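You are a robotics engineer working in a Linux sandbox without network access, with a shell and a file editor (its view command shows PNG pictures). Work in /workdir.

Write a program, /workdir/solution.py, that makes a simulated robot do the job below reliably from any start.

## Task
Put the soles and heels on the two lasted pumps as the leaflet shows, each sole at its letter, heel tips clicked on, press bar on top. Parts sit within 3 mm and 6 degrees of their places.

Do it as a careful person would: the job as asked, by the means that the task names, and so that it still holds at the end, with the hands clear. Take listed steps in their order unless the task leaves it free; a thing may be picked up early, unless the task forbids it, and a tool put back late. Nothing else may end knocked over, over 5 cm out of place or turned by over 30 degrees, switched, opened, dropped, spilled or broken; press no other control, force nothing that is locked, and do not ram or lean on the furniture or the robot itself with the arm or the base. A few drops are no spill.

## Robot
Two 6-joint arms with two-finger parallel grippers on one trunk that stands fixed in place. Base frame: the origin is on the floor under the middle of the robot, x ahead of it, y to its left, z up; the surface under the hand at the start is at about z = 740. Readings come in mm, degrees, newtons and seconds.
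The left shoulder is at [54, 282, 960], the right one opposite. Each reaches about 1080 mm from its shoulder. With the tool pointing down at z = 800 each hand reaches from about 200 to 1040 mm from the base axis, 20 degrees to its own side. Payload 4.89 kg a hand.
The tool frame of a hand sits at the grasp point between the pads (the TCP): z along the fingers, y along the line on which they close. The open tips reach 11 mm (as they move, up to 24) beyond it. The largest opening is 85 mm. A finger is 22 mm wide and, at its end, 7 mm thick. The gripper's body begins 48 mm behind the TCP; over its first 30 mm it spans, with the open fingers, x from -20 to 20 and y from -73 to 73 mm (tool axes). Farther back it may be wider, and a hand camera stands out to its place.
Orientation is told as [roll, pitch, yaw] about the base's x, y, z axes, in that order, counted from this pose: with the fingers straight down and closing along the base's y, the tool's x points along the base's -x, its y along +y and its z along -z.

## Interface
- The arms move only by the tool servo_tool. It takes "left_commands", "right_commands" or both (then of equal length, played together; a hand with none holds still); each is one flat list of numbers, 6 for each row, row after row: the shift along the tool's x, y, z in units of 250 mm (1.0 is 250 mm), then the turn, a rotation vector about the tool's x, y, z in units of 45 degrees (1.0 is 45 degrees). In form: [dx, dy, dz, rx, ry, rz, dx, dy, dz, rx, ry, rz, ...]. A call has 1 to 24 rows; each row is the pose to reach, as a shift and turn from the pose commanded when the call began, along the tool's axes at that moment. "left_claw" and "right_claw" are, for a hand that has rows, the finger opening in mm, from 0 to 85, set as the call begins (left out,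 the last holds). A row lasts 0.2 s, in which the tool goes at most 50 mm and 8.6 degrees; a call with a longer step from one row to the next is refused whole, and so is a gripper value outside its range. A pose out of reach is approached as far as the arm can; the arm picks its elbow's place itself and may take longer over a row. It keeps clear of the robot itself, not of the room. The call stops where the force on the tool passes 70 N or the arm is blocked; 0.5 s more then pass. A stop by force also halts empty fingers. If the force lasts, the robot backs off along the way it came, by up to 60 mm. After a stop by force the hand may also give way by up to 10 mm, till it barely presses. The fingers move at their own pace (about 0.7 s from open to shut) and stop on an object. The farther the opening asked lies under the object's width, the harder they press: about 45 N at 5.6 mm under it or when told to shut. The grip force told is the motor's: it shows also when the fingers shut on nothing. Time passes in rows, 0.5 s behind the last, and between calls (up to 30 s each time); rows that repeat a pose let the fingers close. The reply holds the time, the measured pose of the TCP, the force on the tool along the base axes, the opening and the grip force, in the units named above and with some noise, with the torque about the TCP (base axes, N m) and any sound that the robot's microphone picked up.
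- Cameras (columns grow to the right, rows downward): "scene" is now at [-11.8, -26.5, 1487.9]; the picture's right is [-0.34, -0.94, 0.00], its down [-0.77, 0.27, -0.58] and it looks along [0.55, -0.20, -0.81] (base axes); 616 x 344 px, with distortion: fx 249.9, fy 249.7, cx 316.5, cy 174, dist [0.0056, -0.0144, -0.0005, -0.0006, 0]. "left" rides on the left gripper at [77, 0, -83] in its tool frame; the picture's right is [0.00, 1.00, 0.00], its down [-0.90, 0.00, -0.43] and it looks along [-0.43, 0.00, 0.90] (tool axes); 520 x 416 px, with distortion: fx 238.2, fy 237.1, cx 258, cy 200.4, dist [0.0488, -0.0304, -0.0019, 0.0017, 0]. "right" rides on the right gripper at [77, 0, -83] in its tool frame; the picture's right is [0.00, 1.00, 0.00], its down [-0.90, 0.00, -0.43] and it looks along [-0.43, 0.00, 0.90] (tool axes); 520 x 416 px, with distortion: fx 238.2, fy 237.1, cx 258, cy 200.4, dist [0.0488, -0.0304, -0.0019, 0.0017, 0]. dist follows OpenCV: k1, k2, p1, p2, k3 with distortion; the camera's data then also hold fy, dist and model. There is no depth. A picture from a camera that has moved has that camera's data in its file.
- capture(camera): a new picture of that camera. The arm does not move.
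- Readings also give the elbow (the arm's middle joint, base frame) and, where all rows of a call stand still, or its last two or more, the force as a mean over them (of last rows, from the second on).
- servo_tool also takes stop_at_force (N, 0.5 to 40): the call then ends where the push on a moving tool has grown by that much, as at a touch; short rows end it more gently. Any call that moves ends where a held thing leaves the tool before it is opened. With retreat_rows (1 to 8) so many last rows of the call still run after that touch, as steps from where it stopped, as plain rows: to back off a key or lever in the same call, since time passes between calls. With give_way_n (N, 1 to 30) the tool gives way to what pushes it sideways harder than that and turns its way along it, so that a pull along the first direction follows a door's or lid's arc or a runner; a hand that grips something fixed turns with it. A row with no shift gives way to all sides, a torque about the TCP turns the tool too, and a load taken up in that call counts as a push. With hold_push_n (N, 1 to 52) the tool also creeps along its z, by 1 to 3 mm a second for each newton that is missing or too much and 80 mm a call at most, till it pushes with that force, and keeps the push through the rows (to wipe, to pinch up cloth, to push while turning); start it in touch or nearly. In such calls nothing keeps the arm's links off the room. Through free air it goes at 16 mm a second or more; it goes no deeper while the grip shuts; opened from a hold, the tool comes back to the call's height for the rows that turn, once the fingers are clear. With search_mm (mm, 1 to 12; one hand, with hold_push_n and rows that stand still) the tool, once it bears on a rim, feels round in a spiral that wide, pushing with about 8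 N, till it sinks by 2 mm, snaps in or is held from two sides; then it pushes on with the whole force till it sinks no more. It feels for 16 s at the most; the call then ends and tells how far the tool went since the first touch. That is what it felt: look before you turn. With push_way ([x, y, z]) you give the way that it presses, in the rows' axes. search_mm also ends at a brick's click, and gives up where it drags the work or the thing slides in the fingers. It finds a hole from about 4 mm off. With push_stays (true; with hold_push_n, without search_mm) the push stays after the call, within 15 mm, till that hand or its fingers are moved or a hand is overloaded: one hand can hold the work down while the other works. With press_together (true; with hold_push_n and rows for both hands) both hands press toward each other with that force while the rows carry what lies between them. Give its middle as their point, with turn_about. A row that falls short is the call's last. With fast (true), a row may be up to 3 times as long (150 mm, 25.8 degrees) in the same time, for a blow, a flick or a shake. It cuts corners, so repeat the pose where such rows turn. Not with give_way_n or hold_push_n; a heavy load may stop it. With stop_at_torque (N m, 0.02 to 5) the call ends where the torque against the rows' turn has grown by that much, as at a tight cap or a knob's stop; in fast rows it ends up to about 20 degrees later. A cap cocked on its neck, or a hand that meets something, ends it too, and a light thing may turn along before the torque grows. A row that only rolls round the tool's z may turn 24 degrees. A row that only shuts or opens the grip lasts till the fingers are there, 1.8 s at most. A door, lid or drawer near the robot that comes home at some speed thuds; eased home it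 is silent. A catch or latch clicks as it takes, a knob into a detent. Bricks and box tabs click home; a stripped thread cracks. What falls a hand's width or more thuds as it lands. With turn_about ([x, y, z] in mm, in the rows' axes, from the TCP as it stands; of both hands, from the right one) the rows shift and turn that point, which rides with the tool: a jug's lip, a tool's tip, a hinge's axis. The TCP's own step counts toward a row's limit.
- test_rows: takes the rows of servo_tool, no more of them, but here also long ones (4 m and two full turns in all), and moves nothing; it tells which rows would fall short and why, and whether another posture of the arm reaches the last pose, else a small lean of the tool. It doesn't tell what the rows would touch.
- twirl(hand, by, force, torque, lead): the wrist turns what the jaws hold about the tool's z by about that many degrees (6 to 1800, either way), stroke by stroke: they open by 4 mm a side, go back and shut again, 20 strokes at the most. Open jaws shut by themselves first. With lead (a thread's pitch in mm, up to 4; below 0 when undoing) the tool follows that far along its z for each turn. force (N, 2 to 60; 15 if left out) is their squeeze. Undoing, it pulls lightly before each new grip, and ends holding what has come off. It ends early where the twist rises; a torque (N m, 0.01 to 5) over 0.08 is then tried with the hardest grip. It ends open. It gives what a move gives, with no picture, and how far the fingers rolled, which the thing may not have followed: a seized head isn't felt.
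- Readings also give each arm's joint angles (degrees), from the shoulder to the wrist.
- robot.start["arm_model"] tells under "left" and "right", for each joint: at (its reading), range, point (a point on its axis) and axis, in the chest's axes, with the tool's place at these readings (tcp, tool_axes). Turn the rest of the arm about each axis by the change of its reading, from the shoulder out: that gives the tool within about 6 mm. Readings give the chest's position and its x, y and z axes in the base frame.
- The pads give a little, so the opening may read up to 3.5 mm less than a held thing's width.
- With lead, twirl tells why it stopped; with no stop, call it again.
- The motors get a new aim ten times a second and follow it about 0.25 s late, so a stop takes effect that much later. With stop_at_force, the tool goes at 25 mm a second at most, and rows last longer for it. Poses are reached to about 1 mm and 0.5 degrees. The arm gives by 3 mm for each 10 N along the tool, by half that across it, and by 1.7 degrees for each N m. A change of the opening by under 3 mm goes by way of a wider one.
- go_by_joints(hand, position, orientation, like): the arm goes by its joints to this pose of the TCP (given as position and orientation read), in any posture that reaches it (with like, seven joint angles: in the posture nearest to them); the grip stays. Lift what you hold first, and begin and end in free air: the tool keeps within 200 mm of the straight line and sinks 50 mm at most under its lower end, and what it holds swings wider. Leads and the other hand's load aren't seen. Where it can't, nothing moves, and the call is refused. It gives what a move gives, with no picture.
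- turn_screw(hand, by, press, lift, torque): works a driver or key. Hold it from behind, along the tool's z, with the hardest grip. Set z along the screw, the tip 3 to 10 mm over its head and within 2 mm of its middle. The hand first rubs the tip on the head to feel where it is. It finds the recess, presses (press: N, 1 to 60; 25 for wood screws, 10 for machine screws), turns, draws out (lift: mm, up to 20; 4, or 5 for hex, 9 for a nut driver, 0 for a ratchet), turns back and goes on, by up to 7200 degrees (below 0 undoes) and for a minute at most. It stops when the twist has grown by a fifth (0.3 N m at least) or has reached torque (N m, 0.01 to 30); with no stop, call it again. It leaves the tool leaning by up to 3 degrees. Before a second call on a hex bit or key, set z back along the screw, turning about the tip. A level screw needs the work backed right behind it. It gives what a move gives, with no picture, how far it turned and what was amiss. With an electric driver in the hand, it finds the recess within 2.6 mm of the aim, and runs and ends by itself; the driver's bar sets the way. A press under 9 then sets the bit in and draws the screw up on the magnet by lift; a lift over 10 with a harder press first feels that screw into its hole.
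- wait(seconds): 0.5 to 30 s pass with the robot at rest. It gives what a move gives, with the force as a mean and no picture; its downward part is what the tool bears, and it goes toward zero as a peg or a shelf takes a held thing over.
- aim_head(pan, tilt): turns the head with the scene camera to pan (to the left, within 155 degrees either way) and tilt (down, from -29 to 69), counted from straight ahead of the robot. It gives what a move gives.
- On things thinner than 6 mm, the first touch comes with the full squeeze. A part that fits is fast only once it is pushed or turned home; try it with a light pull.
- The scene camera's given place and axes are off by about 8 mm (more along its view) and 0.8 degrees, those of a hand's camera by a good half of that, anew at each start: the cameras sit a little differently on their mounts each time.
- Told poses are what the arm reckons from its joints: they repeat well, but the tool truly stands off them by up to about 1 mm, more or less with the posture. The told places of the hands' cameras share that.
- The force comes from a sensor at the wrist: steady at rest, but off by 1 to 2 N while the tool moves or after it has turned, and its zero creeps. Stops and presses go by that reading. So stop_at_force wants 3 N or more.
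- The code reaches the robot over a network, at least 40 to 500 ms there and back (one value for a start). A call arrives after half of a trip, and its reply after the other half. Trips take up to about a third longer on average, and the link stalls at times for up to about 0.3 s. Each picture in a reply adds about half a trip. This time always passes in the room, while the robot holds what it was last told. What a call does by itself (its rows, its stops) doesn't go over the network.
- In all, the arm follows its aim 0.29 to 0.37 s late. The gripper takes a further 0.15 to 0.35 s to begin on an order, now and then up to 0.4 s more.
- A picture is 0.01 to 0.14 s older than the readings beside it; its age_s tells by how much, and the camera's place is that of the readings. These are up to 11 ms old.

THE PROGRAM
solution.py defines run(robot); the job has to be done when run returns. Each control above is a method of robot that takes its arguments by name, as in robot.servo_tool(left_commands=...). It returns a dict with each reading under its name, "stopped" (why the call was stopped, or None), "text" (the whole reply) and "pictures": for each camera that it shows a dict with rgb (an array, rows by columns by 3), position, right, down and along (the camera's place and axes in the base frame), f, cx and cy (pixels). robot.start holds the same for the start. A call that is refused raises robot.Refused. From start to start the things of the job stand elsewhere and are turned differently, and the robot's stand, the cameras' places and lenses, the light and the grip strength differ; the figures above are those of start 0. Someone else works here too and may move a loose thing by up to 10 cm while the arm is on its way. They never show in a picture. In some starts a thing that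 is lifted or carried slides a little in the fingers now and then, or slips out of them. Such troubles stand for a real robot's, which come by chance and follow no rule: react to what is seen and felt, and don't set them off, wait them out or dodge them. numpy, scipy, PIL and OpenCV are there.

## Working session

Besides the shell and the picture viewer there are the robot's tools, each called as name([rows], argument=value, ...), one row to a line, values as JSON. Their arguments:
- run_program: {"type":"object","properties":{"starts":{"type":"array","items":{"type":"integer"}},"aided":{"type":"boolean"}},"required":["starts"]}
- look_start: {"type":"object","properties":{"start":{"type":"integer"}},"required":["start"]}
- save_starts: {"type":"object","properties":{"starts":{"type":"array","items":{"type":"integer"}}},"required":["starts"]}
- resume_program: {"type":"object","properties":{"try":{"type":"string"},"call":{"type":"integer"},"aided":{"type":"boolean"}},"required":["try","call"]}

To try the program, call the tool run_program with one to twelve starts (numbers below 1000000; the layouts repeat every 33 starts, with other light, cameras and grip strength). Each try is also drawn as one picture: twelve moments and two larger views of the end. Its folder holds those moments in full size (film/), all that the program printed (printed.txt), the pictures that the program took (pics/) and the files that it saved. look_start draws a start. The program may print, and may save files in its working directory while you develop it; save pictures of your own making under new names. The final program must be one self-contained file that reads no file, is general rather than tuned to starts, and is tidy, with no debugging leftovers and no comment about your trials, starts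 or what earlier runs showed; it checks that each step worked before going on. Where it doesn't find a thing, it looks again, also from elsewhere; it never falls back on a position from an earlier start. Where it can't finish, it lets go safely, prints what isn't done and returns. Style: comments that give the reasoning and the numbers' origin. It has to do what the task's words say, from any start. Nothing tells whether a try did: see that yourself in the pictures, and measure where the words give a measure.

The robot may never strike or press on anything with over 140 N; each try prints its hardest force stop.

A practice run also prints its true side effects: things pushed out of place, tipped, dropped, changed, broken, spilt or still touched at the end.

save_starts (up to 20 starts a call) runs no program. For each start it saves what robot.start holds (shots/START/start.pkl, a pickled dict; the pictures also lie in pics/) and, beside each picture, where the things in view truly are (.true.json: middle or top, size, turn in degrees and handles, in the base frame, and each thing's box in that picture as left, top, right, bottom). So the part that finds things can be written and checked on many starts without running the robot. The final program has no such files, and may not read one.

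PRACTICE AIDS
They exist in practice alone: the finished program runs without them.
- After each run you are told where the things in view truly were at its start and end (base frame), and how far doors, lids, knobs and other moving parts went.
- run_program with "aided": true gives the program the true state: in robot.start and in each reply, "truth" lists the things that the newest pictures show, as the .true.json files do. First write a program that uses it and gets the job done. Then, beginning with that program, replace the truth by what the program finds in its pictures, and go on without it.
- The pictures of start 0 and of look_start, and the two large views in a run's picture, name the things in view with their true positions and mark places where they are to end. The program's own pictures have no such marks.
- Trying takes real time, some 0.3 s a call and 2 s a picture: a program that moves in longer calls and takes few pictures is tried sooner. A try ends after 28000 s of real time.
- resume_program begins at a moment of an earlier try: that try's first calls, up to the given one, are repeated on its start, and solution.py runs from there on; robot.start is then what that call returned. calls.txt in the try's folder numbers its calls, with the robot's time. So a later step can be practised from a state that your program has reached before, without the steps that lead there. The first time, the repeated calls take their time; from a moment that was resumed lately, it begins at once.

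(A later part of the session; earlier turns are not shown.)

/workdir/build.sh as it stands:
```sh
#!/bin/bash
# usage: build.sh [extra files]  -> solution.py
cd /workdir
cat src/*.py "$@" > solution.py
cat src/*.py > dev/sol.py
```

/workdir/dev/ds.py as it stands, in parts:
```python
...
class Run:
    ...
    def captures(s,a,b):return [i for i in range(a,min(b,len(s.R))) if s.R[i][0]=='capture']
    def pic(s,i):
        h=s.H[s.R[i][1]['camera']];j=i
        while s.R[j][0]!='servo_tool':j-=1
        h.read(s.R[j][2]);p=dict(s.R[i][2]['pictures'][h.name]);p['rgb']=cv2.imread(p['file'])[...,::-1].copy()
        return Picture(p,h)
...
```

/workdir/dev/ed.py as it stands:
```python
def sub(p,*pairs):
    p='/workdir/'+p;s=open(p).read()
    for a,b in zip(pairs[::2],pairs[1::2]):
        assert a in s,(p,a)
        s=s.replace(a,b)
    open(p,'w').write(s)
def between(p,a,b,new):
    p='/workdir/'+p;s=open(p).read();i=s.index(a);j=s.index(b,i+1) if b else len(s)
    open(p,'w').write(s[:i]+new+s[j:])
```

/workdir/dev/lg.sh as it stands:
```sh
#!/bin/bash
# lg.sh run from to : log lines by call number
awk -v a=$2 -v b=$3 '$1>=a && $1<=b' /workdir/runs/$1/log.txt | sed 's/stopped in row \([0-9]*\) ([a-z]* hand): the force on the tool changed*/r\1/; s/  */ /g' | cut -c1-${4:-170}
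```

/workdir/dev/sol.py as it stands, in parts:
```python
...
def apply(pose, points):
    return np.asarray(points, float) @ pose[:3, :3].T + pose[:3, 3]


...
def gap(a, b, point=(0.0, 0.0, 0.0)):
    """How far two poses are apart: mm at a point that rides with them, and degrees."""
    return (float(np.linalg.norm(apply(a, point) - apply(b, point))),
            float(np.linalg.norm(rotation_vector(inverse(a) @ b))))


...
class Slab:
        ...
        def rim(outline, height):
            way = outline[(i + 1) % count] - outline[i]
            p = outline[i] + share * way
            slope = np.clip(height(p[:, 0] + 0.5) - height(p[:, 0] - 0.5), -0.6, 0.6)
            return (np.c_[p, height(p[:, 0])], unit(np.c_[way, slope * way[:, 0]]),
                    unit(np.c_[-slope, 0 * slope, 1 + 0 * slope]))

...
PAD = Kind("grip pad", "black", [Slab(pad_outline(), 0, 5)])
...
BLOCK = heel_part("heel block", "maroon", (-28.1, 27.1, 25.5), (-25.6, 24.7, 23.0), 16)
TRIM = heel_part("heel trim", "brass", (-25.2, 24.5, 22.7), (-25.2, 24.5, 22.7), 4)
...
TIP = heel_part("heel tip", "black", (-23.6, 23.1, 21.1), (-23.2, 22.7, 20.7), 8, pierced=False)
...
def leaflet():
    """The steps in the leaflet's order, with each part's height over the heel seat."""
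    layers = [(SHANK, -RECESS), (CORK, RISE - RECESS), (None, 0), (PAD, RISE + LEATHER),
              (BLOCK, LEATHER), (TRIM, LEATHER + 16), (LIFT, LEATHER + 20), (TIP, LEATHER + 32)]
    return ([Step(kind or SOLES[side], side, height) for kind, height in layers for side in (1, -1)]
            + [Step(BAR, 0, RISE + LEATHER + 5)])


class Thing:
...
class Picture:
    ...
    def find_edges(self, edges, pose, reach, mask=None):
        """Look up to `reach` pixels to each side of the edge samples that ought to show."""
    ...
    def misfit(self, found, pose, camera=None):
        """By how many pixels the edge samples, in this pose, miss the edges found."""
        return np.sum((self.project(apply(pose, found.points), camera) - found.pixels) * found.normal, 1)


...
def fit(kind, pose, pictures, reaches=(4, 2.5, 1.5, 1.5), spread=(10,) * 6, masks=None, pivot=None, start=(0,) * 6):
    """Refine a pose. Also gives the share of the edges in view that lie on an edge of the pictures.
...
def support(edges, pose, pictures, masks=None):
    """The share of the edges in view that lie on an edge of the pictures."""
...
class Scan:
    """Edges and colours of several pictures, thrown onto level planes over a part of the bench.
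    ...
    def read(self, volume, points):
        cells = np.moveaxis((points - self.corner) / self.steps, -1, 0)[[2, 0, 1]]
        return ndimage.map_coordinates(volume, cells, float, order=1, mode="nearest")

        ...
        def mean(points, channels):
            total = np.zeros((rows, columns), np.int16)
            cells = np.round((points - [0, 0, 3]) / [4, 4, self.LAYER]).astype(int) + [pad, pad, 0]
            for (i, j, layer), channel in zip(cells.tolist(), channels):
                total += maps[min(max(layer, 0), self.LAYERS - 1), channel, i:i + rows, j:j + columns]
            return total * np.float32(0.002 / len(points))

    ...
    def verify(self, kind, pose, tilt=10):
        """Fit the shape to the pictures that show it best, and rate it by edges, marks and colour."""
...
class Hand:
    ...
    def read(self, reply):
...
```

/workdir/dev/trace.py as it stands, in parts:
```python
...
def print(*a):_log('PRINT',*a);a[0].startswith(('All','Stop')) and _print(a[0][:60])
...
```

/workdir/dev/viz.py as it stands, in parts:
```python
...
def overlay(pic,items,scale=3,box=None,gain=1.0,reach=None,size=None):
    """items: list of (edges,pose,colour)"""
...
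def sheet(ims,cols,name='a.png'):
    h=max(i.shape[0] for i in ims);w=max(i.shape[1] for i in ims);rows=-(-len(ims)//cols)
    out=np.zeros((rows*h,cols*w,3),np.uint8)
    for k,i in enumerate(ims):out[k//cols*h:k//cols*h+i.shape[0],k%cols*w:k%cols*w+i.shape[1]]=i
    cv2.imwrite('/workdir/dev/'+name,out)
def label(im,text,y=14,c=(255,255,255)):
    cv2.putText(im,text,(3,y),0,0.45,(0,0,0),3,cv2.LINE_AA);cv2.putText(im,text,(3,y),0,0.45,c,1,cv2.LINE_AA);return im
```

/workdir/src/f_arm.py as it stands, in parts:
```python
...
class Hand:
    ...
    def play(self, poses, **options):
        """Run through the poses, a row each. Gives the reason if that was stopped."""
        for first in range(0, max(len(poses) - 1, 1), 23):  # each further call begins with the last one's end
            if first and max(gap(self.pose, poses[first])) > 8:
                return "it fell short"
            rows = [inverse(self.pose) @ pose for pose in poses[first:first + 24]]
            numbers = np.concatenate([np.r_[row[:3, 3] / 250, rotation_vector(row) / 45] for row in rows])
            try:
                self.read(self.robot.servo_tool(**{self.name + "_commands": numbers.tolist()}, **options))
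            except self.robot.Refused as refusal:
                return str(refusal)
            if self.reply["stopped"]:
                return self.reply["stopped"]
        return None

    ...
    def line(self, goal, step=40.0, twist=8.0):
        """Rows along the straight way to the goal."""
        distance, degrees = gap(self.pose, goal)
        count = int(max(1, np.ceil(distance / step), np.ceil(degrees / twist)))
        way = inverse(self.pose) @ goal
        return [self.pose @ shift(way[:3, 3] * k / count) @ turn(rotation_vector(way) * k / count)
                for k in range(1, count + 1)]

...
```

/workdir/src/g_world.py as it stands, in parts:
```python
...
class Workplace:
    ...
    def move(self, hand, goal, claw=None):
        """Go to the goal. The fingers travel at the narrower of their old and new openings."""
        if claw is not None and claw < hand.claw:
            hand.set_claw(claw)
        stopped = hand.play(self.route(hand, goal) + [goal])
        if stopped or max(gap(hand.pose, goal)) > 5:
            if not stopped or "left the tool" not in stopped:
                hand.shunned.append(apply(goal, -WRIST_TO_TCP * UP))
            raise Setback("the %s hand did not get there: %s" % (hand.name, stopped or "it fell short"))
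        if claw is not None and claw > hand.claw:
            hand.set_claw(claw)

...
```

```bash
cd /workdir && cat > /tmp/e.py <<'E'
import sys;sys.path.insert(0,'dev')
from ed import *
sub('src/g_world.py','''        if stopped or max(gap(hand.pose, goal)) > 5:
''','''        if not stopped and 3 < max(gap(hand.pose, goal)) < 12:  # a long way magnifies the error of the tool's angles
            stopped = hand.play(hand.line(goal) + [goal])
        if stopped or max(gap(hand.pose, goal)) > 5:
''')
sub('src/f_arm.py','poses[first])) > 8:','poses[first])) > 12:')
E
python3 /tmp/e.py; ./build.sh dev/trace.py; cat > dev/merits.py <<'E'
import glob,re,collections,numpy as np,sys
M=collections.defaultdict(list)
for f in sorted(g for p in sys.argv[1:] for g in glob.glob(f'runs/{p}*/log.txt')):
    d=f.split('/')[1].split('start')[1]
    for l in open(f):
        w=l.split()
        if len(w)<3:continue
        if w[1]=='STEP':k=w[3]
        if w[1]=='close' and w[3]!='None':M['close',w[4]].append((float(w[5][:4]),d+':'+w[0]))
        if w[1]=='sight':M['sight',k].append((float(w[2][:4]),d+':'+w[0]))
        if w[1]=='inspect':M['insp',k].append((float(re.findall(r'\) ([\d.]+)',l)[0]),d+':'+w[0]))
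        if w[1]=='gauge':M['gauge',k].append((-float(w[2]),d+':'+w[0]))
for k,v in sorted(M.items()):
    v.sort();a=np.array([x for x,_ in v])
    if k[0]=='gauge':print(*k,np.histogram(-a,[-9,-1.5,-1,-.5,0,.25,.5,.7,1,1.5,2,9])[0])
    else:print(*k,len(v),'med %.2f'%np.median(a),*['%.2f@%s'%x for x in v[:4]])
E
python3 dev/merits.py 022 023
```

```text
close bar 24 med 0.92 0.83@155:802 0.87@142:790 0.87@146:659 0.87@182:601
close block 51 med 0.88 0.71@173:384 0.76@159:367 0.78@146:434 0.79@173:347
close filler 57 med 0.88 0.76@159:135 0.79@173:137 0.80@197:113 0.81@141:190
close lift 48 med 0.96 0.89@149:545 0.89@159:507 0.90@173:544 0.91@155:693
close outsole 68 med 0.87 0.76@146:326 0.77@160:210 0.78@159:209 0.78@185:374
close pad 51 med 0.92 0.83@168:267 0.85@185:462 0.86@159:265 0.87@186:391
close shank 65 med 0.93 0.86@146:114 0.87@194:56 0.88@172:96 0.89@137:57
close tip 47 med 0.90 0.78@146:632 0.80@182:576 0.82@141:623 0.83@133:656
close trim 62 med 0.91 0.74@186:533 0.83@181:418 0.84@141:468 0.84@168:425
gauge filler [ 0  0 19 29  0  0  0  0  0  2  0]
gauge pad [ 0  0  0 36 10  0  0  1  6  2  1]
gauge shank [ 1 30 16  1  0  0  0  0  0  0  0]
insp bar 22 med 0.82 0.76@173:655 0.77@170:602 0.79@177:628 0.79@182:625
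insp block 46 med 0.79 0.66@168:393 0.67@146:458 0.67@185:528 0.68@194:473
insp filler 50 med 0.92 0.83@148:158 0.85@177:193 0.87@133:195 0.87@155:185
insp lift 44 med 0.91 0.83@133:593 0.83@146:601 0.84@173:569 0.85@168:481
insp outsole 46 med 0.89 0.73@177:270 0.75@143:236 0.78@133:263 0.80@168:263
insp pad 56 med 0.86 0.69@160:381 0.72@194:312 0.75@155:417 0.75@177:325
insp shank 48 med 0.84 0.71@142:190 0.71@197:97 0.74@145:121 0.74@146:180
insp tip 44 med 0.86 0.73@141:644 0.76@194:639 0.78@167:592 0.79@146:655
insp trim 45 med 0.89 0.72@173:465 0.79@168:449 0.81@185:615 0.81@197:538
sight bar 67 med 0.90 0.59@172:643 0.84@197:666 0.85@145:586 0.86@172:688
sight block 143 med 0.75 0.60@159:379 0.62@142:572 0.63@142:565 0.63@142:569
sight filler 98 med 0.93 0.64@159:147 0.76@185:147 0.81@172:200 0.82@168:149
sight lift 133 med 0.94 0.86@146:564 0.86@182:531 0.87@168:500 0.87@197:586
sight outsole 139 med 0.96 0.75@145:249 0.82@143:276 0.82@145:254 0.82@173:254
sight pad 103 med 0.83 0.57@146:407 0.62@146:405 0.64@173:278 0.67@159:277
sight shank 147 med 0.89 0.61@168:112 0.63@168:107 0.65@173:112 0.67@141:128
sight tip 93 med 0.79 0.53@186:678 0.58@159:576 0.58@186:676 0.60@186:685
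sight trim 138 med 0.90 0.73@155:652 0.75@173:484 0.76@146:505 0.76@194:492
```

```bash
cd /workdir && dev/lg.sh 022_start160 497 530 130 | grep -v " play"; dev/lg.sh 022_start159 375 384 130;  dev/lg.sh 023_start186 674 696 150; dev/lg.sh 023_start172 630 665 150 | grep -v " play"; cat > dev/z7.py <<'E'
import sys;sys.path.insert(0,'dev')
from ds import *
ims=[]
def show(p,k,pose,txt):
    f=p.find_edges(k.edges,pose,1.5);e=np.abs(p.misfit(f,pose));E=lambda m:f.points[m][:,None]
    it=[(E(m),pose,c) for m,c in(((f.clear>.5)&(e<.8),(0,255,0)),((f.clear>.5)&(e>=.8),(0,0,255)),(f.clear<=.5,(255,255,0)))]
    ims.append(label(overlay(p,it,size=(300,300),gain=1.5),txt))
for d,n,name in(('023_start168',393,'heel block on pump L'),('022_start160',505,'heel trim on pump R')):
    R=Run(d);n0=[int(l.split()[0]) for l in R.log if ' STEP ' in l and int(l.split()[0])<n][-1];name=[' '.join(l.split()[2:-1]) for l in R.log if l.startswith(f'{n0} STEP')][0]
    st=next(s for s in leaflet() if s.name==name);k=st.kind
    last=[int(l.split()[0]) for l in R.log if 'claw' in l and n0<int(l.split()[0])<n][-1]
    P=[R.pic(i) for i in R.captures(last,last+9)][:3 if k is TRIM else 2];g=R.W.jig_pose@st.places[0]
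    c=apply(g,k.centre);scan=Scan(R.W,P,c-65,c+65,[k],Thing(k,g).low[2]-3);t=scan.verify(k,g,1)
    print(name,t.merit,fit(k,g,P)[1],scan.read(scan.tints[k.colour],apply(t.pose,k.face)).mean(),support(k.marks,t.pose,P))
    for p in P:show(p,k,t.pose,d[-3:])
for d,n,k in(('022_start159',383,BLOCK),('023_start186',678,TIP),('023_start186',685,TIP)):
    R=Run(d);p=R.pic(n-1);ims.append(label(overlay(p,[(PAD.rim[:0],np.eye(4),0)],box=(160,170,360,370),size=(300,300),gain=2),d[-3:]+' sight'))
sheet(ims,4)
E
OMP_NUM_THREADS=1 timeout 300 python3 dev/z7.py
```

```text
513 around heel trim 0.92(581 -304 751)h1 t24 | press bar 0.88(478 -160 745)h90 t0
513 PRINT heel trim on pump R: the heel trim is not at its place
517 close r heel trim 0.93(581 -304 751)h1 t23 true(-0.5 0.8 -0.0)y0 t23
517 pick r c3.5 tip(-0.3 0.0 -0.4) z(0.00 0.00 -1.00) x(-0.0 -1.0 0.0) w50/66 drop 1.0 out(0 0 8)
527 sight 0.98/7 (-0.3 -0.1 -0.2)(0.1 -0.3 -0.3) true(0.3 -0.1 -0.2)y0 t0
529 sight 0.99/7 (-0.0 0.0 -0.0)(0.1 -0.2 -0.2) true(-0.3 0.1 -0.1)y0 t0
377 sight 0.70/7 (-0.0 -0.5 -0.8)(-0.7 -0.8 -1.5) true(0.1 -0.3 -3.0)y1 t2
379 sight 0.60/7 (0.4 0.2 0.9)(-0.1 -2.2 -0.5) true(0.2 -0.0 -3.9)y2 t3
381 play r 10 stop_at_f=6 off(0.5 -0.5 0.6) F(0.2 -1.2 0.1) w 48.8 part(0.5 -0.4 30.6)(0.2 -0.1 -0.0)
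383 PRINT heel block on pump R: the heel block is not to be made out in the fingers
383 LAY_DOWN
383 spot (380.2 -80.4 740.0)(0.0 0.0 -60.0)
676 sight 0.58/7 (-0.4 0.2 1.1)(-0.1 2.1 -0.8) 
678 sight 0.53/7 (-0.3 -0.0 -0.3)(-0.3 1.4 0.2) 
680 play r 11 stop_at_f=6 STOP r11 off(-0.3 0.2 5.1) F(-0.8 -0.2 2.1) w 46.8 part(-0.3 0.2 3.1)(-0.0 -0.1 -0.1)
681 play r 4 hold_push=7 search_mm=3 off(-0.9 -1.4 -0.1) F(2.2 4.5 1.1) w 46.8 part(-1.0 -0.8 3.1)(1.0 -0.4 -1.1)
682 play r 5 stop_at_f=6 STOP r4 off(0.0 0.0 6.0) F(0.6 2.8 0.4) w 46.8 part(-0.9 -0.8 3.0)(1.1 -0.7 -1.0)
685 sight 0.60/7 (-0.1 0.0 -0.4)(-0.6 0.6 0.0) 
687 play r 11 stop_at_f=6 STOP r11 off(-0.1 -0.0 4.5) F(-1.6 -0.6 1.2) w 46.8 part(-0.1 0.0 2.5)(0.2 -0.0 -0.1)
688 play r 4 hold_push=14 off(-0.9 -0.1 -1.8) F(-7.1 -2.0 12.0) w 46.8 part(-0.8 -0.1 0.7)(0.1 -0.5 -0.1) heard=snap
689 play r 1 claw 55 off(-0.2 0.2 0.5) F(0.0 0.0 0.3) w 55.2 part(-0.8 0.1 1.2)(0.1 -0.9 -0.2)
695 inspect (-0.4 0.1 -0.7)(-0.2 0.1 0.4) 0.91 
695 STEP press bar 118
633 close r press bar 0.94(481 -270 745)h90 t1 
633 pick r c0.0 tip(0.0 0.0 1.5) z(0.00 0.00 -1.00) x(-1.0 0.0 0.0) w24/40 drop 0.0 out(0 0 8)
643 sight 0.59/7 (0.1 -0.7 -0.8)(4.0 7.5 0.6) SLID 
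646 PRINT press bar: the press bar is not to be made out in the fingers
646 LAY_DOWN
646 spot (440.0 -280.0 740.4)(0.0 0.0 80.0)
655 close r press bar 0.93(440 -280 745)h80 t1 
655 pick r c0.0 tip(0.0 0.0 1.5) z(0.00 0.00 -1.00) x(-1.0 0.0 0.0) w24/40 drop 0.0 out(0 0 8)
662 PRINT press bar: the press bar slipped out
heel block on pump R 0.6555577326652223 0.7472782747643839 87.14349101568303 0.4953973558265902
heel trim on pump R 0.2455636482230237 0.8017318536896998 0.28066287585829647 0.7999116877958025Traceback (most recent call last):
  File "/workdir/dev/z7.py", line 17, in <module>
    R=Run(d);p=R.pic(n-1);ims.append(label(overlay(p,[(PAD.rim[:0],np.eye(4),0)],box=(160,170,360,370),size=(300,300),gain=2),d[-3:]+' sight'))
               ~~~~~^^^^^
  File "/workdir/dev/ds.py", line 24, in pic
    h=s.H[s.R[i][1]['camera']];j=i
          ~~~~~~~~~^^^^^^^^^^
KeyError: 'camera'
```

View /workdir/dev/a.png

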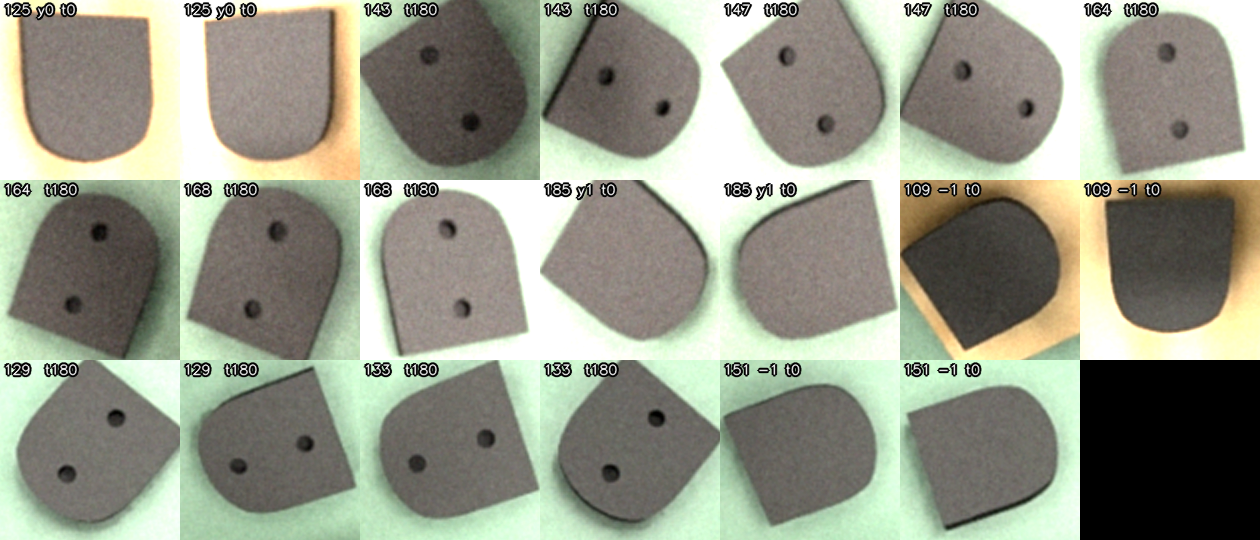

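```bash
cd /workdir && dev/lg.sh 022_start160 480 500 170; sed -i 's/p=R.pic(n-1)/p=R.pic(R.captures(0,n)[-1])/; s/(.023_start186.,685,TIP)/("023_start172",645,BAR)/' dev/z7.py; OMP_NUM_THREADS=1 timeout 300 python3 dev/z7.py
```

```text
481 close r heel trim 0.93(634 -543 755)h8 t0 true(-0.4 0.2 0.6)y-0 t0
481 pick r c4.6 tip(-0.4 -8.3 3.4) z(-0.00 -0.34 -0.94) x(-0.0 -0.9 0.3) w50/66 drop 1.0 out(0 0 8)
482 play r 1 claw 66 off(0.1 0.0 0.0) F(-0.7 0.3 4.3) w 66.1 
485 play r 10 stop_at_f=6 off(-0.2 -0.6 -0.7) F(-0.2 0.4 0.3) w 66.1 
486 play r 5 stop_at_f=6 off(0.4 0.1 0.0) F(0.9 -0.2 0.2) w 66.1 
487 play r 1 claw 40 off(-0.2 0.1 0.2) F(0.9 -0.4 0.5) w 49.9 
491 sight 0.92/7 (-0.2 -0.0 0.8)(1.3 -1.0 0.1) true(0.3 0.2 0.5)y0 t0
492 play r 3 STOP stopped in row 3 (right hand): the held thing left the tool; off(-0.7 -0.1 0.5) F(1.0 0.2 -0.4) w 40.0 part(-0.5 -0.1 32.5)(0.2 -0.3 0.4)
493 play r 1 claw 58 off(0.0 0.0 0.0) F(1.1 -0.2 -0.6) w 58.0 part(-0.5 -0.1 32.5)(0.2 -0.3 0.4)
heel block on pump R 0.6555577326652223 0.7472782747643839 87.14349101568303 0.4953973558265902
heel trim on pump R 0.2455636482230237 0.8017318536896998 0.28066287585829647 0.7999116877958025
```

```bash
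cd /workdir && wc -l src/*.py solution.py && cat build.sh && ls
```

```text
    89 src/a_base.py
    94 src/b_shapes.py
   242 src/c_work.py
   311 src/d_vision.py
   179 src/e_scan.py
   131 src/f_arm.py
   172 src/g_world.py
   122 src/h_look.py
   272 src/i_grip.py
   151 src/j_handle.py
   240 src/k_job.py
  2077 solution.py
  4080 total
#!/bin/bash
# usage: build.sh [extra files]  -> solution.py
cd /workdir
cat src/*.py "$@" > solution.py
cat src/*.py > dev/sol.py
build.sh
dev
pics
runs
shots
solution.py
src
start0
```

```bash
cd /workdir && cat src/a_base.py src/b_shapes.py src/c_work.py
```

```text
"""Fit soles and heels to two lasted pumps, in the leaflet's order.

Every part is a known rigid shape. Its pose comes from fitting that shape's edges to pictures of
the hand cameras: where it lies, again in the fingers just before it goes on, and once more when it
is on. Units are mm, degrees and newtons; a pose is a 4 x 4 matrix.
"""
import collections
import contextlib
import copy
import functools
import itertools

import cv2
import numpy as np
from scipy import ndimage
from scipy.spatial.transform import Rotation

# ------------------------------------------------------------------------------------------------
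# Poses
# ------------------------------------------------------------------------------------------------

UP = np.array([0.0, 0.0, 1.0])


def unit(v):
    v = np.asarray(v, float)
    return v / np.maximum(np.linalg.norm(v, axis=-1, keepdims=True), 1e-9)


def thinned(items, count):
    return items[np.linspace(0, len(items), min(count, len(items)), endpoint=False).astype(int)]


def shift(x, y=None, z=None):
    pose = np.eye(4)
    pose[:3, 3] = x if y is None else (x, y, z)
    return pose


def turn(vector, about=(0.0, 0.0, 0.0)):
    """The turn by a rotation vector (degrees) about a point."""
    pose = np.eye(4)
    pose[:3, :3] = cv2.Rodrigues(np.radians(np.asarray(vector, float)))[0]
    pose[:3, 3] = about - pose[:3, :3] @ about
    return pose


def flat(position, heading):
    return shift(position) @ turn([0, 0, heading])


def inverse(pose):
    out = np.eye(4)
    out[:3, :3] = pose[:3, :3].T
    out[:3, 3] = -pose[:3, 3] @ pose[:3, :3]
    return out


def apply(pose, points):
    return np.asarray(points, float) @ pose[:3, :3].T + pose[:3, 3]


def apply_each(poses, points):
    return points @ np.ascontiguousarray(poses[:, :3, :3].swapaxes(1, 2)) + poses[:, None, :3, 3]


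def rotation_vector(pose):
    return Rotation.from_matrix(pose[:3, :3]).as_rotvec(degrees=True)


def angle(a, b):
    return float(np.degrees(np.arccos(np.clip(unit(a) @ unit(b), -1, 1))))


def heading_of(pose):
    return float(np.degrees(np.arctan2(pose[1, 0], pose[0, 0])))


def swing(a, b):
    """The rotation vector of the shortest turn that takes direction a to direction b."""
    return unit(np.cross(a, b)) * angle(a, b)


def gap(a, b, point=(0.0, 0.0, 0.0)):
    """How far two poses are apart: mm at a point that rides with them, and degrees."""
    return (float(np.linalg.norm(apply(a, point) - apply(b, point))),
            float(np.linalg.norm(rotation_vector(inverse(a) @ b))))


# ------------------------------------------------------------------------------------------------
# Solids. All dimensions of the work were measured in calibrated close-up pictures.
# ------------------------------------------------------------------------------------------------

def join_distances(a, b):
    """Signed distance to a solid, from the signed distances in two perpendicular directions."""
    return np.hypot(np.maximum(a, 0), np.maximum(b, 0)) + np.minimum(np.maximum(a, b), 0)


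def circle(x, y, radius, corners=12):
    a = np.arange(corners) * 2 * np.pi / corners
    radius = radius / np.cos(np.pi / corners)  # the sides' middles, which get sampled, lie on it
    return np.c_[x + radius * np.cos(a), y + radius * np.sin(a)]


def rectangle(x0, x1, y0, y1):
    return np.array([[x0, y0], [x1, y0], [x1, y1], [x0, y1]], float)


def mirrored(half):
    """A counter-clockwise outline from its left half, given from back to front."""
    half = np.array(half, float)
    return np.vstack([half * [1, -1], half[::-1]])


def level(height):
    return height if callable(height) else lambda x: np.full(np.shape(x), float(height))


class Slab:
    """An outline drawn out between two heights, which may vary along x.

    With `head`, the top has that smaller outline, so the sides lean in.
    """

    def __init__(self, outline, bottom, top, head=None):
        self.outline, self.bottom, self.top = outline, level(bottom), level(top)
        self.head = outline if head is None else head
        x = np.linspace(outline[:, 0].min(), outline[:, 0].max(), 30)
        self.low = np.r_[outline.min(0), self.bottom(x).min()]
        self.high = np.r_[outline.max(0), self.top(x).max()]
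        self.corner = self.low[:2] - 12
        size = np.ceil((self.high[:2] + 12 - self.corner) * 2).astype(int)  # half-mm cells
        inside = np.zeros(size[::-1], np.uint8)
        cv2.fillPoly(inside, [np.int32((outline - self.corner) * 32)], 1, shift=4)
        self.field = (cv2.distanceTransform(1 - inside, cv2.DIST_L2, 5)
                      - cv2.distanceTransform(inside, cv2.DIST_L2, 5) + inside) / 2

    def across(self, p):
        """Signed distance from the outline, as seen from above."""
        cell = (p[..., :2] - self.corner) * 2
        kept = np.clip(cell, 0, np.array(self.field.shape[::-1]) - 1)
        i = (kept + 0.5).astype(int)
        near = self.field[i[..., 1], i[..., 0]]
        beyond = np.maximum(np.maximum(self.low[:2] - p[..., :2], p[..., :2] - self.high[:2]), 0)
        far = np.hypot(beyond[..., 0], beyond[..., 1])
        return np.where(far > 0, np.maximum(near, far), near)

    def distance(self, p):
        x = np.clip(p[..., 0], self.low[0], self.high[0])
        return join_distances(self.across(p), np.maximum(self.bottom(x) - p[..., 2], p[..., 2] - self.top(x)))

    def edges(self, spacing=2.5, hollow=False):
        """Samples of the upper and the lower rim.

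        Each has: point, tangent, normal of the flat face, normal of the side, and the way to the
        other rim. A hollow slab is a hole or a pocket: its sides and its floor face inward.
        """
        count = len(self.outline)
        lengths = np.linalg.norm(np.roll(self.outline, -1, 0) - self.outline, axis=1)
        steps = np.where(lengths < 0.5, 0, np.maximum(1, np.round(lengths / spacing))).astype(int)
        i = np.repeat(np.arange(count), steps)
        share = np.concatenate([(np.arange(n) + 0.5) / max(n, 1) for n in steps])[:, None]

        def rim(outline, height):
            way = outline[(i + 1) % count] - outline[i]
            p = outline[i] + share * way
            slope = np.clip(height(p[:, 0] + 0.5) - height(p[:, 0] - 0.5), -0.6, 0.6)
            return (np.c_[p, height(p[:, 0])], unit(np.c_[way, slope * way[:, 0]]),
                    unit(np.c_[-slope, 0 * slope, 1 + 0 * slope]))

        upper, along, face = rim(self.head, self.top)
        lower, along_below, floor = rim(self.outline, self.bottom)
        sign = -1 if hollow else 1
        side = sign * unit(np.cross(along, upper - lower))
        return (np.stack([upper, along, face, side, lower - upper], 1),
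                np.stack([lower, along_below, -sign * floor, side, upper - lower], 1))

    def face_points(self, spacing, margin):
        x, y = np.meshgrid(*(np.arange(self.low[k] + margin + 0.5, self.high[k], spacing) for k in (0, 1)))
        p = np.c_[x.ravel(), y.ravel(), self.top(x.ravel())]
        return p[self.across(p) <= -margin]


# ------------------------------------------------------------------------------------------------
# The work. A shoe's frame lies on its heel seat midway between the two pins, x toward the toe.
# ------------------------------------------------------------------------------------------------

BENCH = 740.0
SEAT = 95.0                # heel seat over the bench
SHOE_Y = 56.0              # each shoe's pins, from the jig's middle; +y is the one lettered L
PINS, PIN_TOP = (-12.0, 12.0), 41.0
POCKET = np.array([163.2, 6.3])   # middle of the cork's and the pad's pocket on the left shoe
POST_Y, POST_TOP = 116.0, 70.0
RISE = 36.0                # forepart over the heel seat
RECESS = 3.0               # depth of the shank's groove and the cork's pocket
STEEL, LEATHER = 2.0, 3.0  # thickness of shank and outsole
FORESOLE = 2.0             # the outsole's raised forepart, with the pad's pocket in it


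def arch(x):
    """Height of the shoe's bottom along its length; shank and outsole follow it."""
    t = np.clip((np.asarray(x) - 26.3) / 109.2, 0, 1)
    return RISE * t * t * (3 - 2 * t)


def heel_outline(back, front, half):
    a = np.linspace(0, np.pi / 2, 13)
    round_end = np.c_[back + 1.03 * half * (1 - np.cos(a) ** 0.87), half * np.sin(a) ** 0.87]
    return mirrored(np.vstack([round_end, [front, half]]))


def pad_outline(play=0.0):
    return mirrored([[-23 - play, 14 + 0.5 * play], [-15 - 0.3 * play, 20.4 + play],
                     [4 + 0.3 * play, 17.4 + play], [23 + play, 8 + 0.65 * play]])


def shank_outline():
    a = np.linspace(0, np.pi / 2, 5)
    return mirrored(np.vstack([np.c_[-15.2 - 5.6 * np.cos(a), 7 * np.sin(a)],
                               np.c_[116.2 + 5.3 * np.cos(a), 7 * np.sin(a)][::-1]]))


SOLE_X = np.array([-27.5, -24, -19, -13, -5, 5, 16, 28, 42, 56, 68, 80, 90, 100, 112, 124, 134, 144,
                   156, 168, 180, 200, 218.8])
SOLE_INNER = np.array([9.4, 15.9, 20.6, 23.5, 25.8, 27.1, 26.4, 24.3, 22.4, 21.8, 19.9, 18.4, 18.3, 21.2,
                       25.7, 27.9, 29.7, 29.9, 28.1, 25.5, 20.5, 11.3, 2.8])
SOLE_OUTER = np.array([9.4, 15.9, 20.6, 23.5, 25.8, 27.1, 26.4, 24.3, 22.4, 21.6, 22.5, 23.9, 26.1, 30.8,
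                       37.0, 40.6, 42.9, 43.0, 40.4, 36.3, 29.2, 15.2, 1.5])


def sole_outline(side):
    left, right = (SOLE_OUTER, SOLE_INNER)[::side]
    return np.vstack([[[-29.4, 0]], np.c_[SOLE_X, -right], np.c_[SOLE_X, left][::-1]])


def hole_rims(top, places=PINS, radius=2.83):
    return [Slab(circle(x, 0, radius), 0 if top else -4, top).edges(hollow=True)[0] for x in places]


class Kind:
    """A kind of thing: its solids, the edges that show in pictures, and its colour.

    `marks` are edges within the outline, such as holes, which tell one end from the other.
    `rests` are the rolls and pitches (toe down) at which the search for it begins; the first is
    how it lies on the bare bench. Where it looks different once it has fallen over, it has further `guises`.
    """

    def __init__(self, name, colour, slabs, marks=(), rests=((0, 0),), spacing=2.5):
        self.name, self.colour, self.slabs = name, colour, slabs
        self.rests = [turn([0, pitch, 0]) @ turn([roll, 0, 0]) for roll, pitch in rests]
        self.guises = [self]
        body = self.body = slabs[0]
        self.rim, under = body.edges(spacing)
        self.marks = np.vstack([self.rim[:0], *marks])
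        self.edges = np.vstack([self.rim, under, self.marks])
        self.centre = (body.low + body.high) / 2
        self.radius = float(np.max(body.high - body.low)) / 2
        self.face = body.face_points(max(np.sqrt(cv2.contourArea(np.float32(body.outline)) / 70), 4), 2.5)
        self.skin = np.vstack([self.rim[::2, 0], under[::2, 0]])


def on_edge(shank, side):
    """A shank on edge mirrors the bench in its faces; all that shows is its upper edge, a bright line."""
    guise = copy.copy(shank)
    guise.colour, guise.rests, guise.marks = "line", [turn([90 * side, 0, 0])], shank.marks[:0]
    upper = shank.edges[side * shank.edges[:, 0, 1] > 5]
    guise.face = (upper[:, 0] + upper[:, 4] / 2)[:len(upper) // 2]
    upper[:, 0] += 0.5 * upper[:, 2]  # blur widens so thin a line
    upper[:, 4] *= 10
    guise.rim = guise.edges = upper
    return guise


def rolled(kind, roll):
    """The guise of a part that has fallen on its side or on its back."""
    guise = copy.copy(kind)
    guise.rests = [turn([roll, 0, 0]) @ rest for rest in kind.rests[:3]]
    if roll == 180:
        count = len(kind.rim)
        guise.rim, guise.marks = kind.edges[count:2 * count], np.vstack(hole_rims(0)) * [1, -1, -1]
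        guise.edges = np.vstack([kind.edges[:2 * count], guise.marks])
        guise.face = np.c_[kind.face[:, :2], kind.body.bottom(kind.face[:, 0])]
    return guise


def outsole(name, side):
    body = Slab(sole_outline(side), arch, lambda x: arch(x) + LEATHER + FORESOLE * (x > 134))
    pocket = Slab(pad_outline(1.6) + POCKET * [1, side], RISE + LEATHER, RISE + LEATHER + FORESOLE)
    return Kind(name, "leather", [body], hole_rims(LEATHER) + [pocket.edges(4, hollow=True)[0]],
                ((0, 12.5), (0, 7), (0, 0), (30, 8), (-30, 8)), 4)


def heel_part(name, colour, foot, head, height, pierced=True):
    return Kind(name, colour, [Slab(heel_outline(*foot), 0, height, heel_outline(*head))],
                hole_rims(height) if pierced else ())


def parts_board(side):
    """The board with its rests for the outsole and the shank, and the pedestals of the thin parts."""
    rests = [(-116, -76, -97, -65, 14), (44, 68, -105, -57, 49), (-144, -104, -2, 8, 14), (-9, -4, -11, 17, 50),
             (38, 62, -7, 13, 14), (116, 140, -7, 13, 14), (-56, -28, 69, 93, 14), (114, 140, 69, 93, 14)]
    slabs = [Slab(rectangle(x0, x1, *sorted((side * y0, side * y1))), 0, top) for x0, x1, y0, y1, top in rests]
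    return Kind("parts board", "board", [Slab(rectangle(-162, 162, -122, 122), 0, 6)] + slabs,
                [slab.edges(5)[0] for slab in slabs[:4]], spacing=10)


SHANK = Kind("steel shank", "steel", [Slab(shank_outline(), arch, lambda x: arch(x) + STEEL)],
             hole_rims(STEEL), ((0, 20.5), (0, 13), (0, 0)))
CORK = Kind("cork filler", "cork", [Slab(pad_outline(), 0, 3)])
PAD = Kind("grip pad", "black", [Slab(pad_outline(), 0, 5)])
SOLES = {1: outsole("left outsole", 1), -1: outsole("right outsole", -1)}
BLOCK = heel_part("heel block", "maroon", (-28.1, 27.1, 25.5), (-25.6, 24.7, 23.0), 16)
TRIM = heel_part("heel trim", "brass", (-25.2, 24.5, 22.7), (-25.2, 24.5, 22.7), 4)
LIFT = heel_part("heel lift", "pine", (-24.9, 24.4, 22.5), (-23.7, 23.1, 21.3), 12)
TIP = heel_part("heel tip", "black", (-23.6, 23.1, 21.1), (-23.2, 22.7, 20.7), 8, pierced=False)
KNOB = Slab(circle(0, 0, 11.5, 20), 10, 35)
BAR = Kind("press bar", "yellow", [Slab(rectangle(-130, 130, -12, 12), 0, 10), KNOB],
           hole_rims(10, (-POST_Y, POST_Y), 4.6) + [KNOB.edges(3)[0]], spacing=4)
BOARDS = {side: parts_board(side) for side in (1, -1)}
PLATE = Kind("jig plate", "blue", [Slab(rectangle(-62.2, 211.3, -128, 128), -SEAT, 8 - SEAT)]
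             + [Slab(circle(x, y, 8), -SEAT, 14 - SEAT) for x in (-45, 195) for y in (-112, 112)], spacing=8)

SHANK.guises += [on_edge(SHANK, 1), on_edge(SHANK, -1)]
BAR.guises += [rolled(BAR, 90)]
for two_sided in (SHANK, *SOLES.values(), BLOCK, LIFT, TIP):  # cork, pad and trim are the same either way up
    two_sided.guises.append(rolled(two_sided, 180))

STOCK = {SHANK: 2, CORK: 2, SOLES[1]: 1, SOLES[-1]: 1, PAD: 2, BLOCK: 2, TRIM: 2, LIFT: 2, TIP: 2, BAR: 1}


class Step:
    """A part and its place in the jig's frame. `entry` is how high over it the part meets its guides."""

    def __init__(self, kind, side, height):
        self.kind, self.side = kind, side
        self.pinned = kind not in (CORK, PAD)
        self.recess = {SHANK: RECESS, CORK: RECESS, PAD: FORESOLE}.get(kind, 0)
        x, y = POCKET if kind in (CORK, PAD, BAR) else (0, 0)
        self.places = [flat([x, side * (SHOE_Y + y), height], a) for a in ((90, -90) if kind is BAR else (0,))]
        self.entry = POST_TOP - height if kind is BAR else PIN_TOP - height if self.pinned else self.recess
        self.clear = self.entry + 30
        self.name = kind.name + {1: " on pump L", -1: " on pump R", 0: ""}[side]
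        self.thing = self.goal = None  # once it has been put on


def leaflet():
    """The steps in the leaflet's order, with each part's height over the heel seat."""
    layers = [(SHANK, -RECESS), (CORK, RISE - RECESS), (None, 0), (PAD, RISE + LEATHER),
              (BLOCK, LEATHER), (TRIM, LEATHER + 16), (LIFT, LEATHER + 20), (TIP, LEATHER + 32)]
    return ([Step(kind or SOLES[side], side, height) for kind, height in layers for side in (1, -1)]
            + [Step(BAR, 0, RISE + LEATHER + 5)])


class Thing:
    def __init__(self, kind, pose, merit=1.0):
        self.kind, self.guise, self.pose, self.merit, self.fitted = kind.guises[0], kind, pose, merit, False
        self.centre = apply(pose, kind.centre)
        corners = apply(pose, [c for slab in kind.slabs for c in itertools.product(*zip(slab.low, slab.high))])
        self.low, self.high = corners.min(0), corners.max(0)

    def encloses(self, points, margin):
        return np.all((points > self.low - margin) & (points < self.high + margin), -1)

    def overlaps(self, other):
        """Whether the two can only be sightings of one and the same thing."""
        return max(np.mean(a.distance(apply(b.pose, b.kind.face)) < (9 if a.kind is b.kind else 3))
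                   for a, b in ((self, other), (other, self))) > 0.6

    def distance(self, points, reach=30):
        local = apply(inverse(self.pose), points)
        first, last = local.min(0) - reach, local.max(0) + reach
        return np.min([slab.distance(local) for slab in self.kind.slabs
                       if slab is self.kind.body or np.all(slab.low < last) and np.all(slab.high > first)], 0)


class Jig:
    """The plate with the two pumps, and the corner of the room that it is bolted into.

    Its frame lies midway between the two shoes' frames.
    """
    centre = np.array([75.0, 0.0, 0.0])

    def __init__(self):
        def last(x):
            return np.interp(x, [-29, 0, 50, 80, 110, 140, 170, 200, 219], [-55, -66, -65, -50, -28, -10, 2, 18, 30])

        self.shoes, self.rods, hollows = [], [], []
        for side in (1, -1):
            y = side * SHOE_Y
            self.shoes.append(Slab(sole_outline(side) * [1, 1.015] + [0, y], last, arch))
            hollows += [Slab(pad_outline(1.6) + POCKET * [1, side] + [0, y], RISE - RECESS, RISE),
                        Slab(rectangle(-22.7, 134.8, y - 9, y + 9), lambda x: arch(x) - RECESS, arch)]
            self.rods += [(x, y, 2.5, PIN_TOP) for x in PINS] + [(POCKET[0], side * POST_Y, 4, POST_TOP)]
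            self.rods += [(16, y, 14, -50), (156, side * 62, 10, 0)]  # the lasts' stands
        self.edges = np.vstack([rim for hollow in hollows for rim in hollow.edges(3.5, hollow=True)]
                               + [shoe.edges(8)[0] for shoe in self.shoes] + [PLATE.edges])
        self.pale = np.vstack([hollow.face_points(11, 2) for hollow in hollows])
        bottoms = np.vstack([shoe.face_points(11, 2) for shoe in self.shoes])
        self.maroon = bottoms[np.all([hollow.across(bottoms) > 2 for hollow in hollows], 0)]
        self.corner = np.array([-130.0, -200.0, -100.0])
        section = np.moveaxis(np.mgrid[0:1, 0:200, 0:125], 0, -1)[0] * 2.0 + self.corner
        self.field = np.array([np.float32(self.exact_distance(section + [2 * i, 0, 0])) for i in range(210)])

    def exact_distance(self, p):
        return np.min([shoe.distance(p) for shoe in self.shoes]
                      + [join_distances(np.hypot(p[..., 0] - x, p[..., 1] - y) - radius, p[..., 2] - top)
                         for x, y, radius, top in self.rods], 0)

    def distance(self, p):
        """Distance from the shoes, pins and posts, out of a table of 2 mm cells."""
        cell = (p - self.corner) / 2
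        kept = np.clip(cell, 0, np.array(self.field.shape) - 1)
        return (ndimage.map_coordinates(self.field, np.moveaxis(kept, -1, 0), order=1)
                + np.abs(cell - kept).max(-1) * 1.5)

    @staticmethod
    def room_distance(p):
        """Distance from the right wall, the back wall and the leaflet, which leans back on a ledge."""
        x, y, z = p[..., 0], p[..., 1], p[..., 2]
        slope = 0.893 * (252 - x) + 0.451 * (z - 35)
        front = np.maximum(slope, join_distances(250 - x, 20 - z))
        leaflet = join_distances(front, np.abs(y) - 225)
        return np.minimum(np.minimum(y + 480.5, 412.5 - x), leaflet)
```

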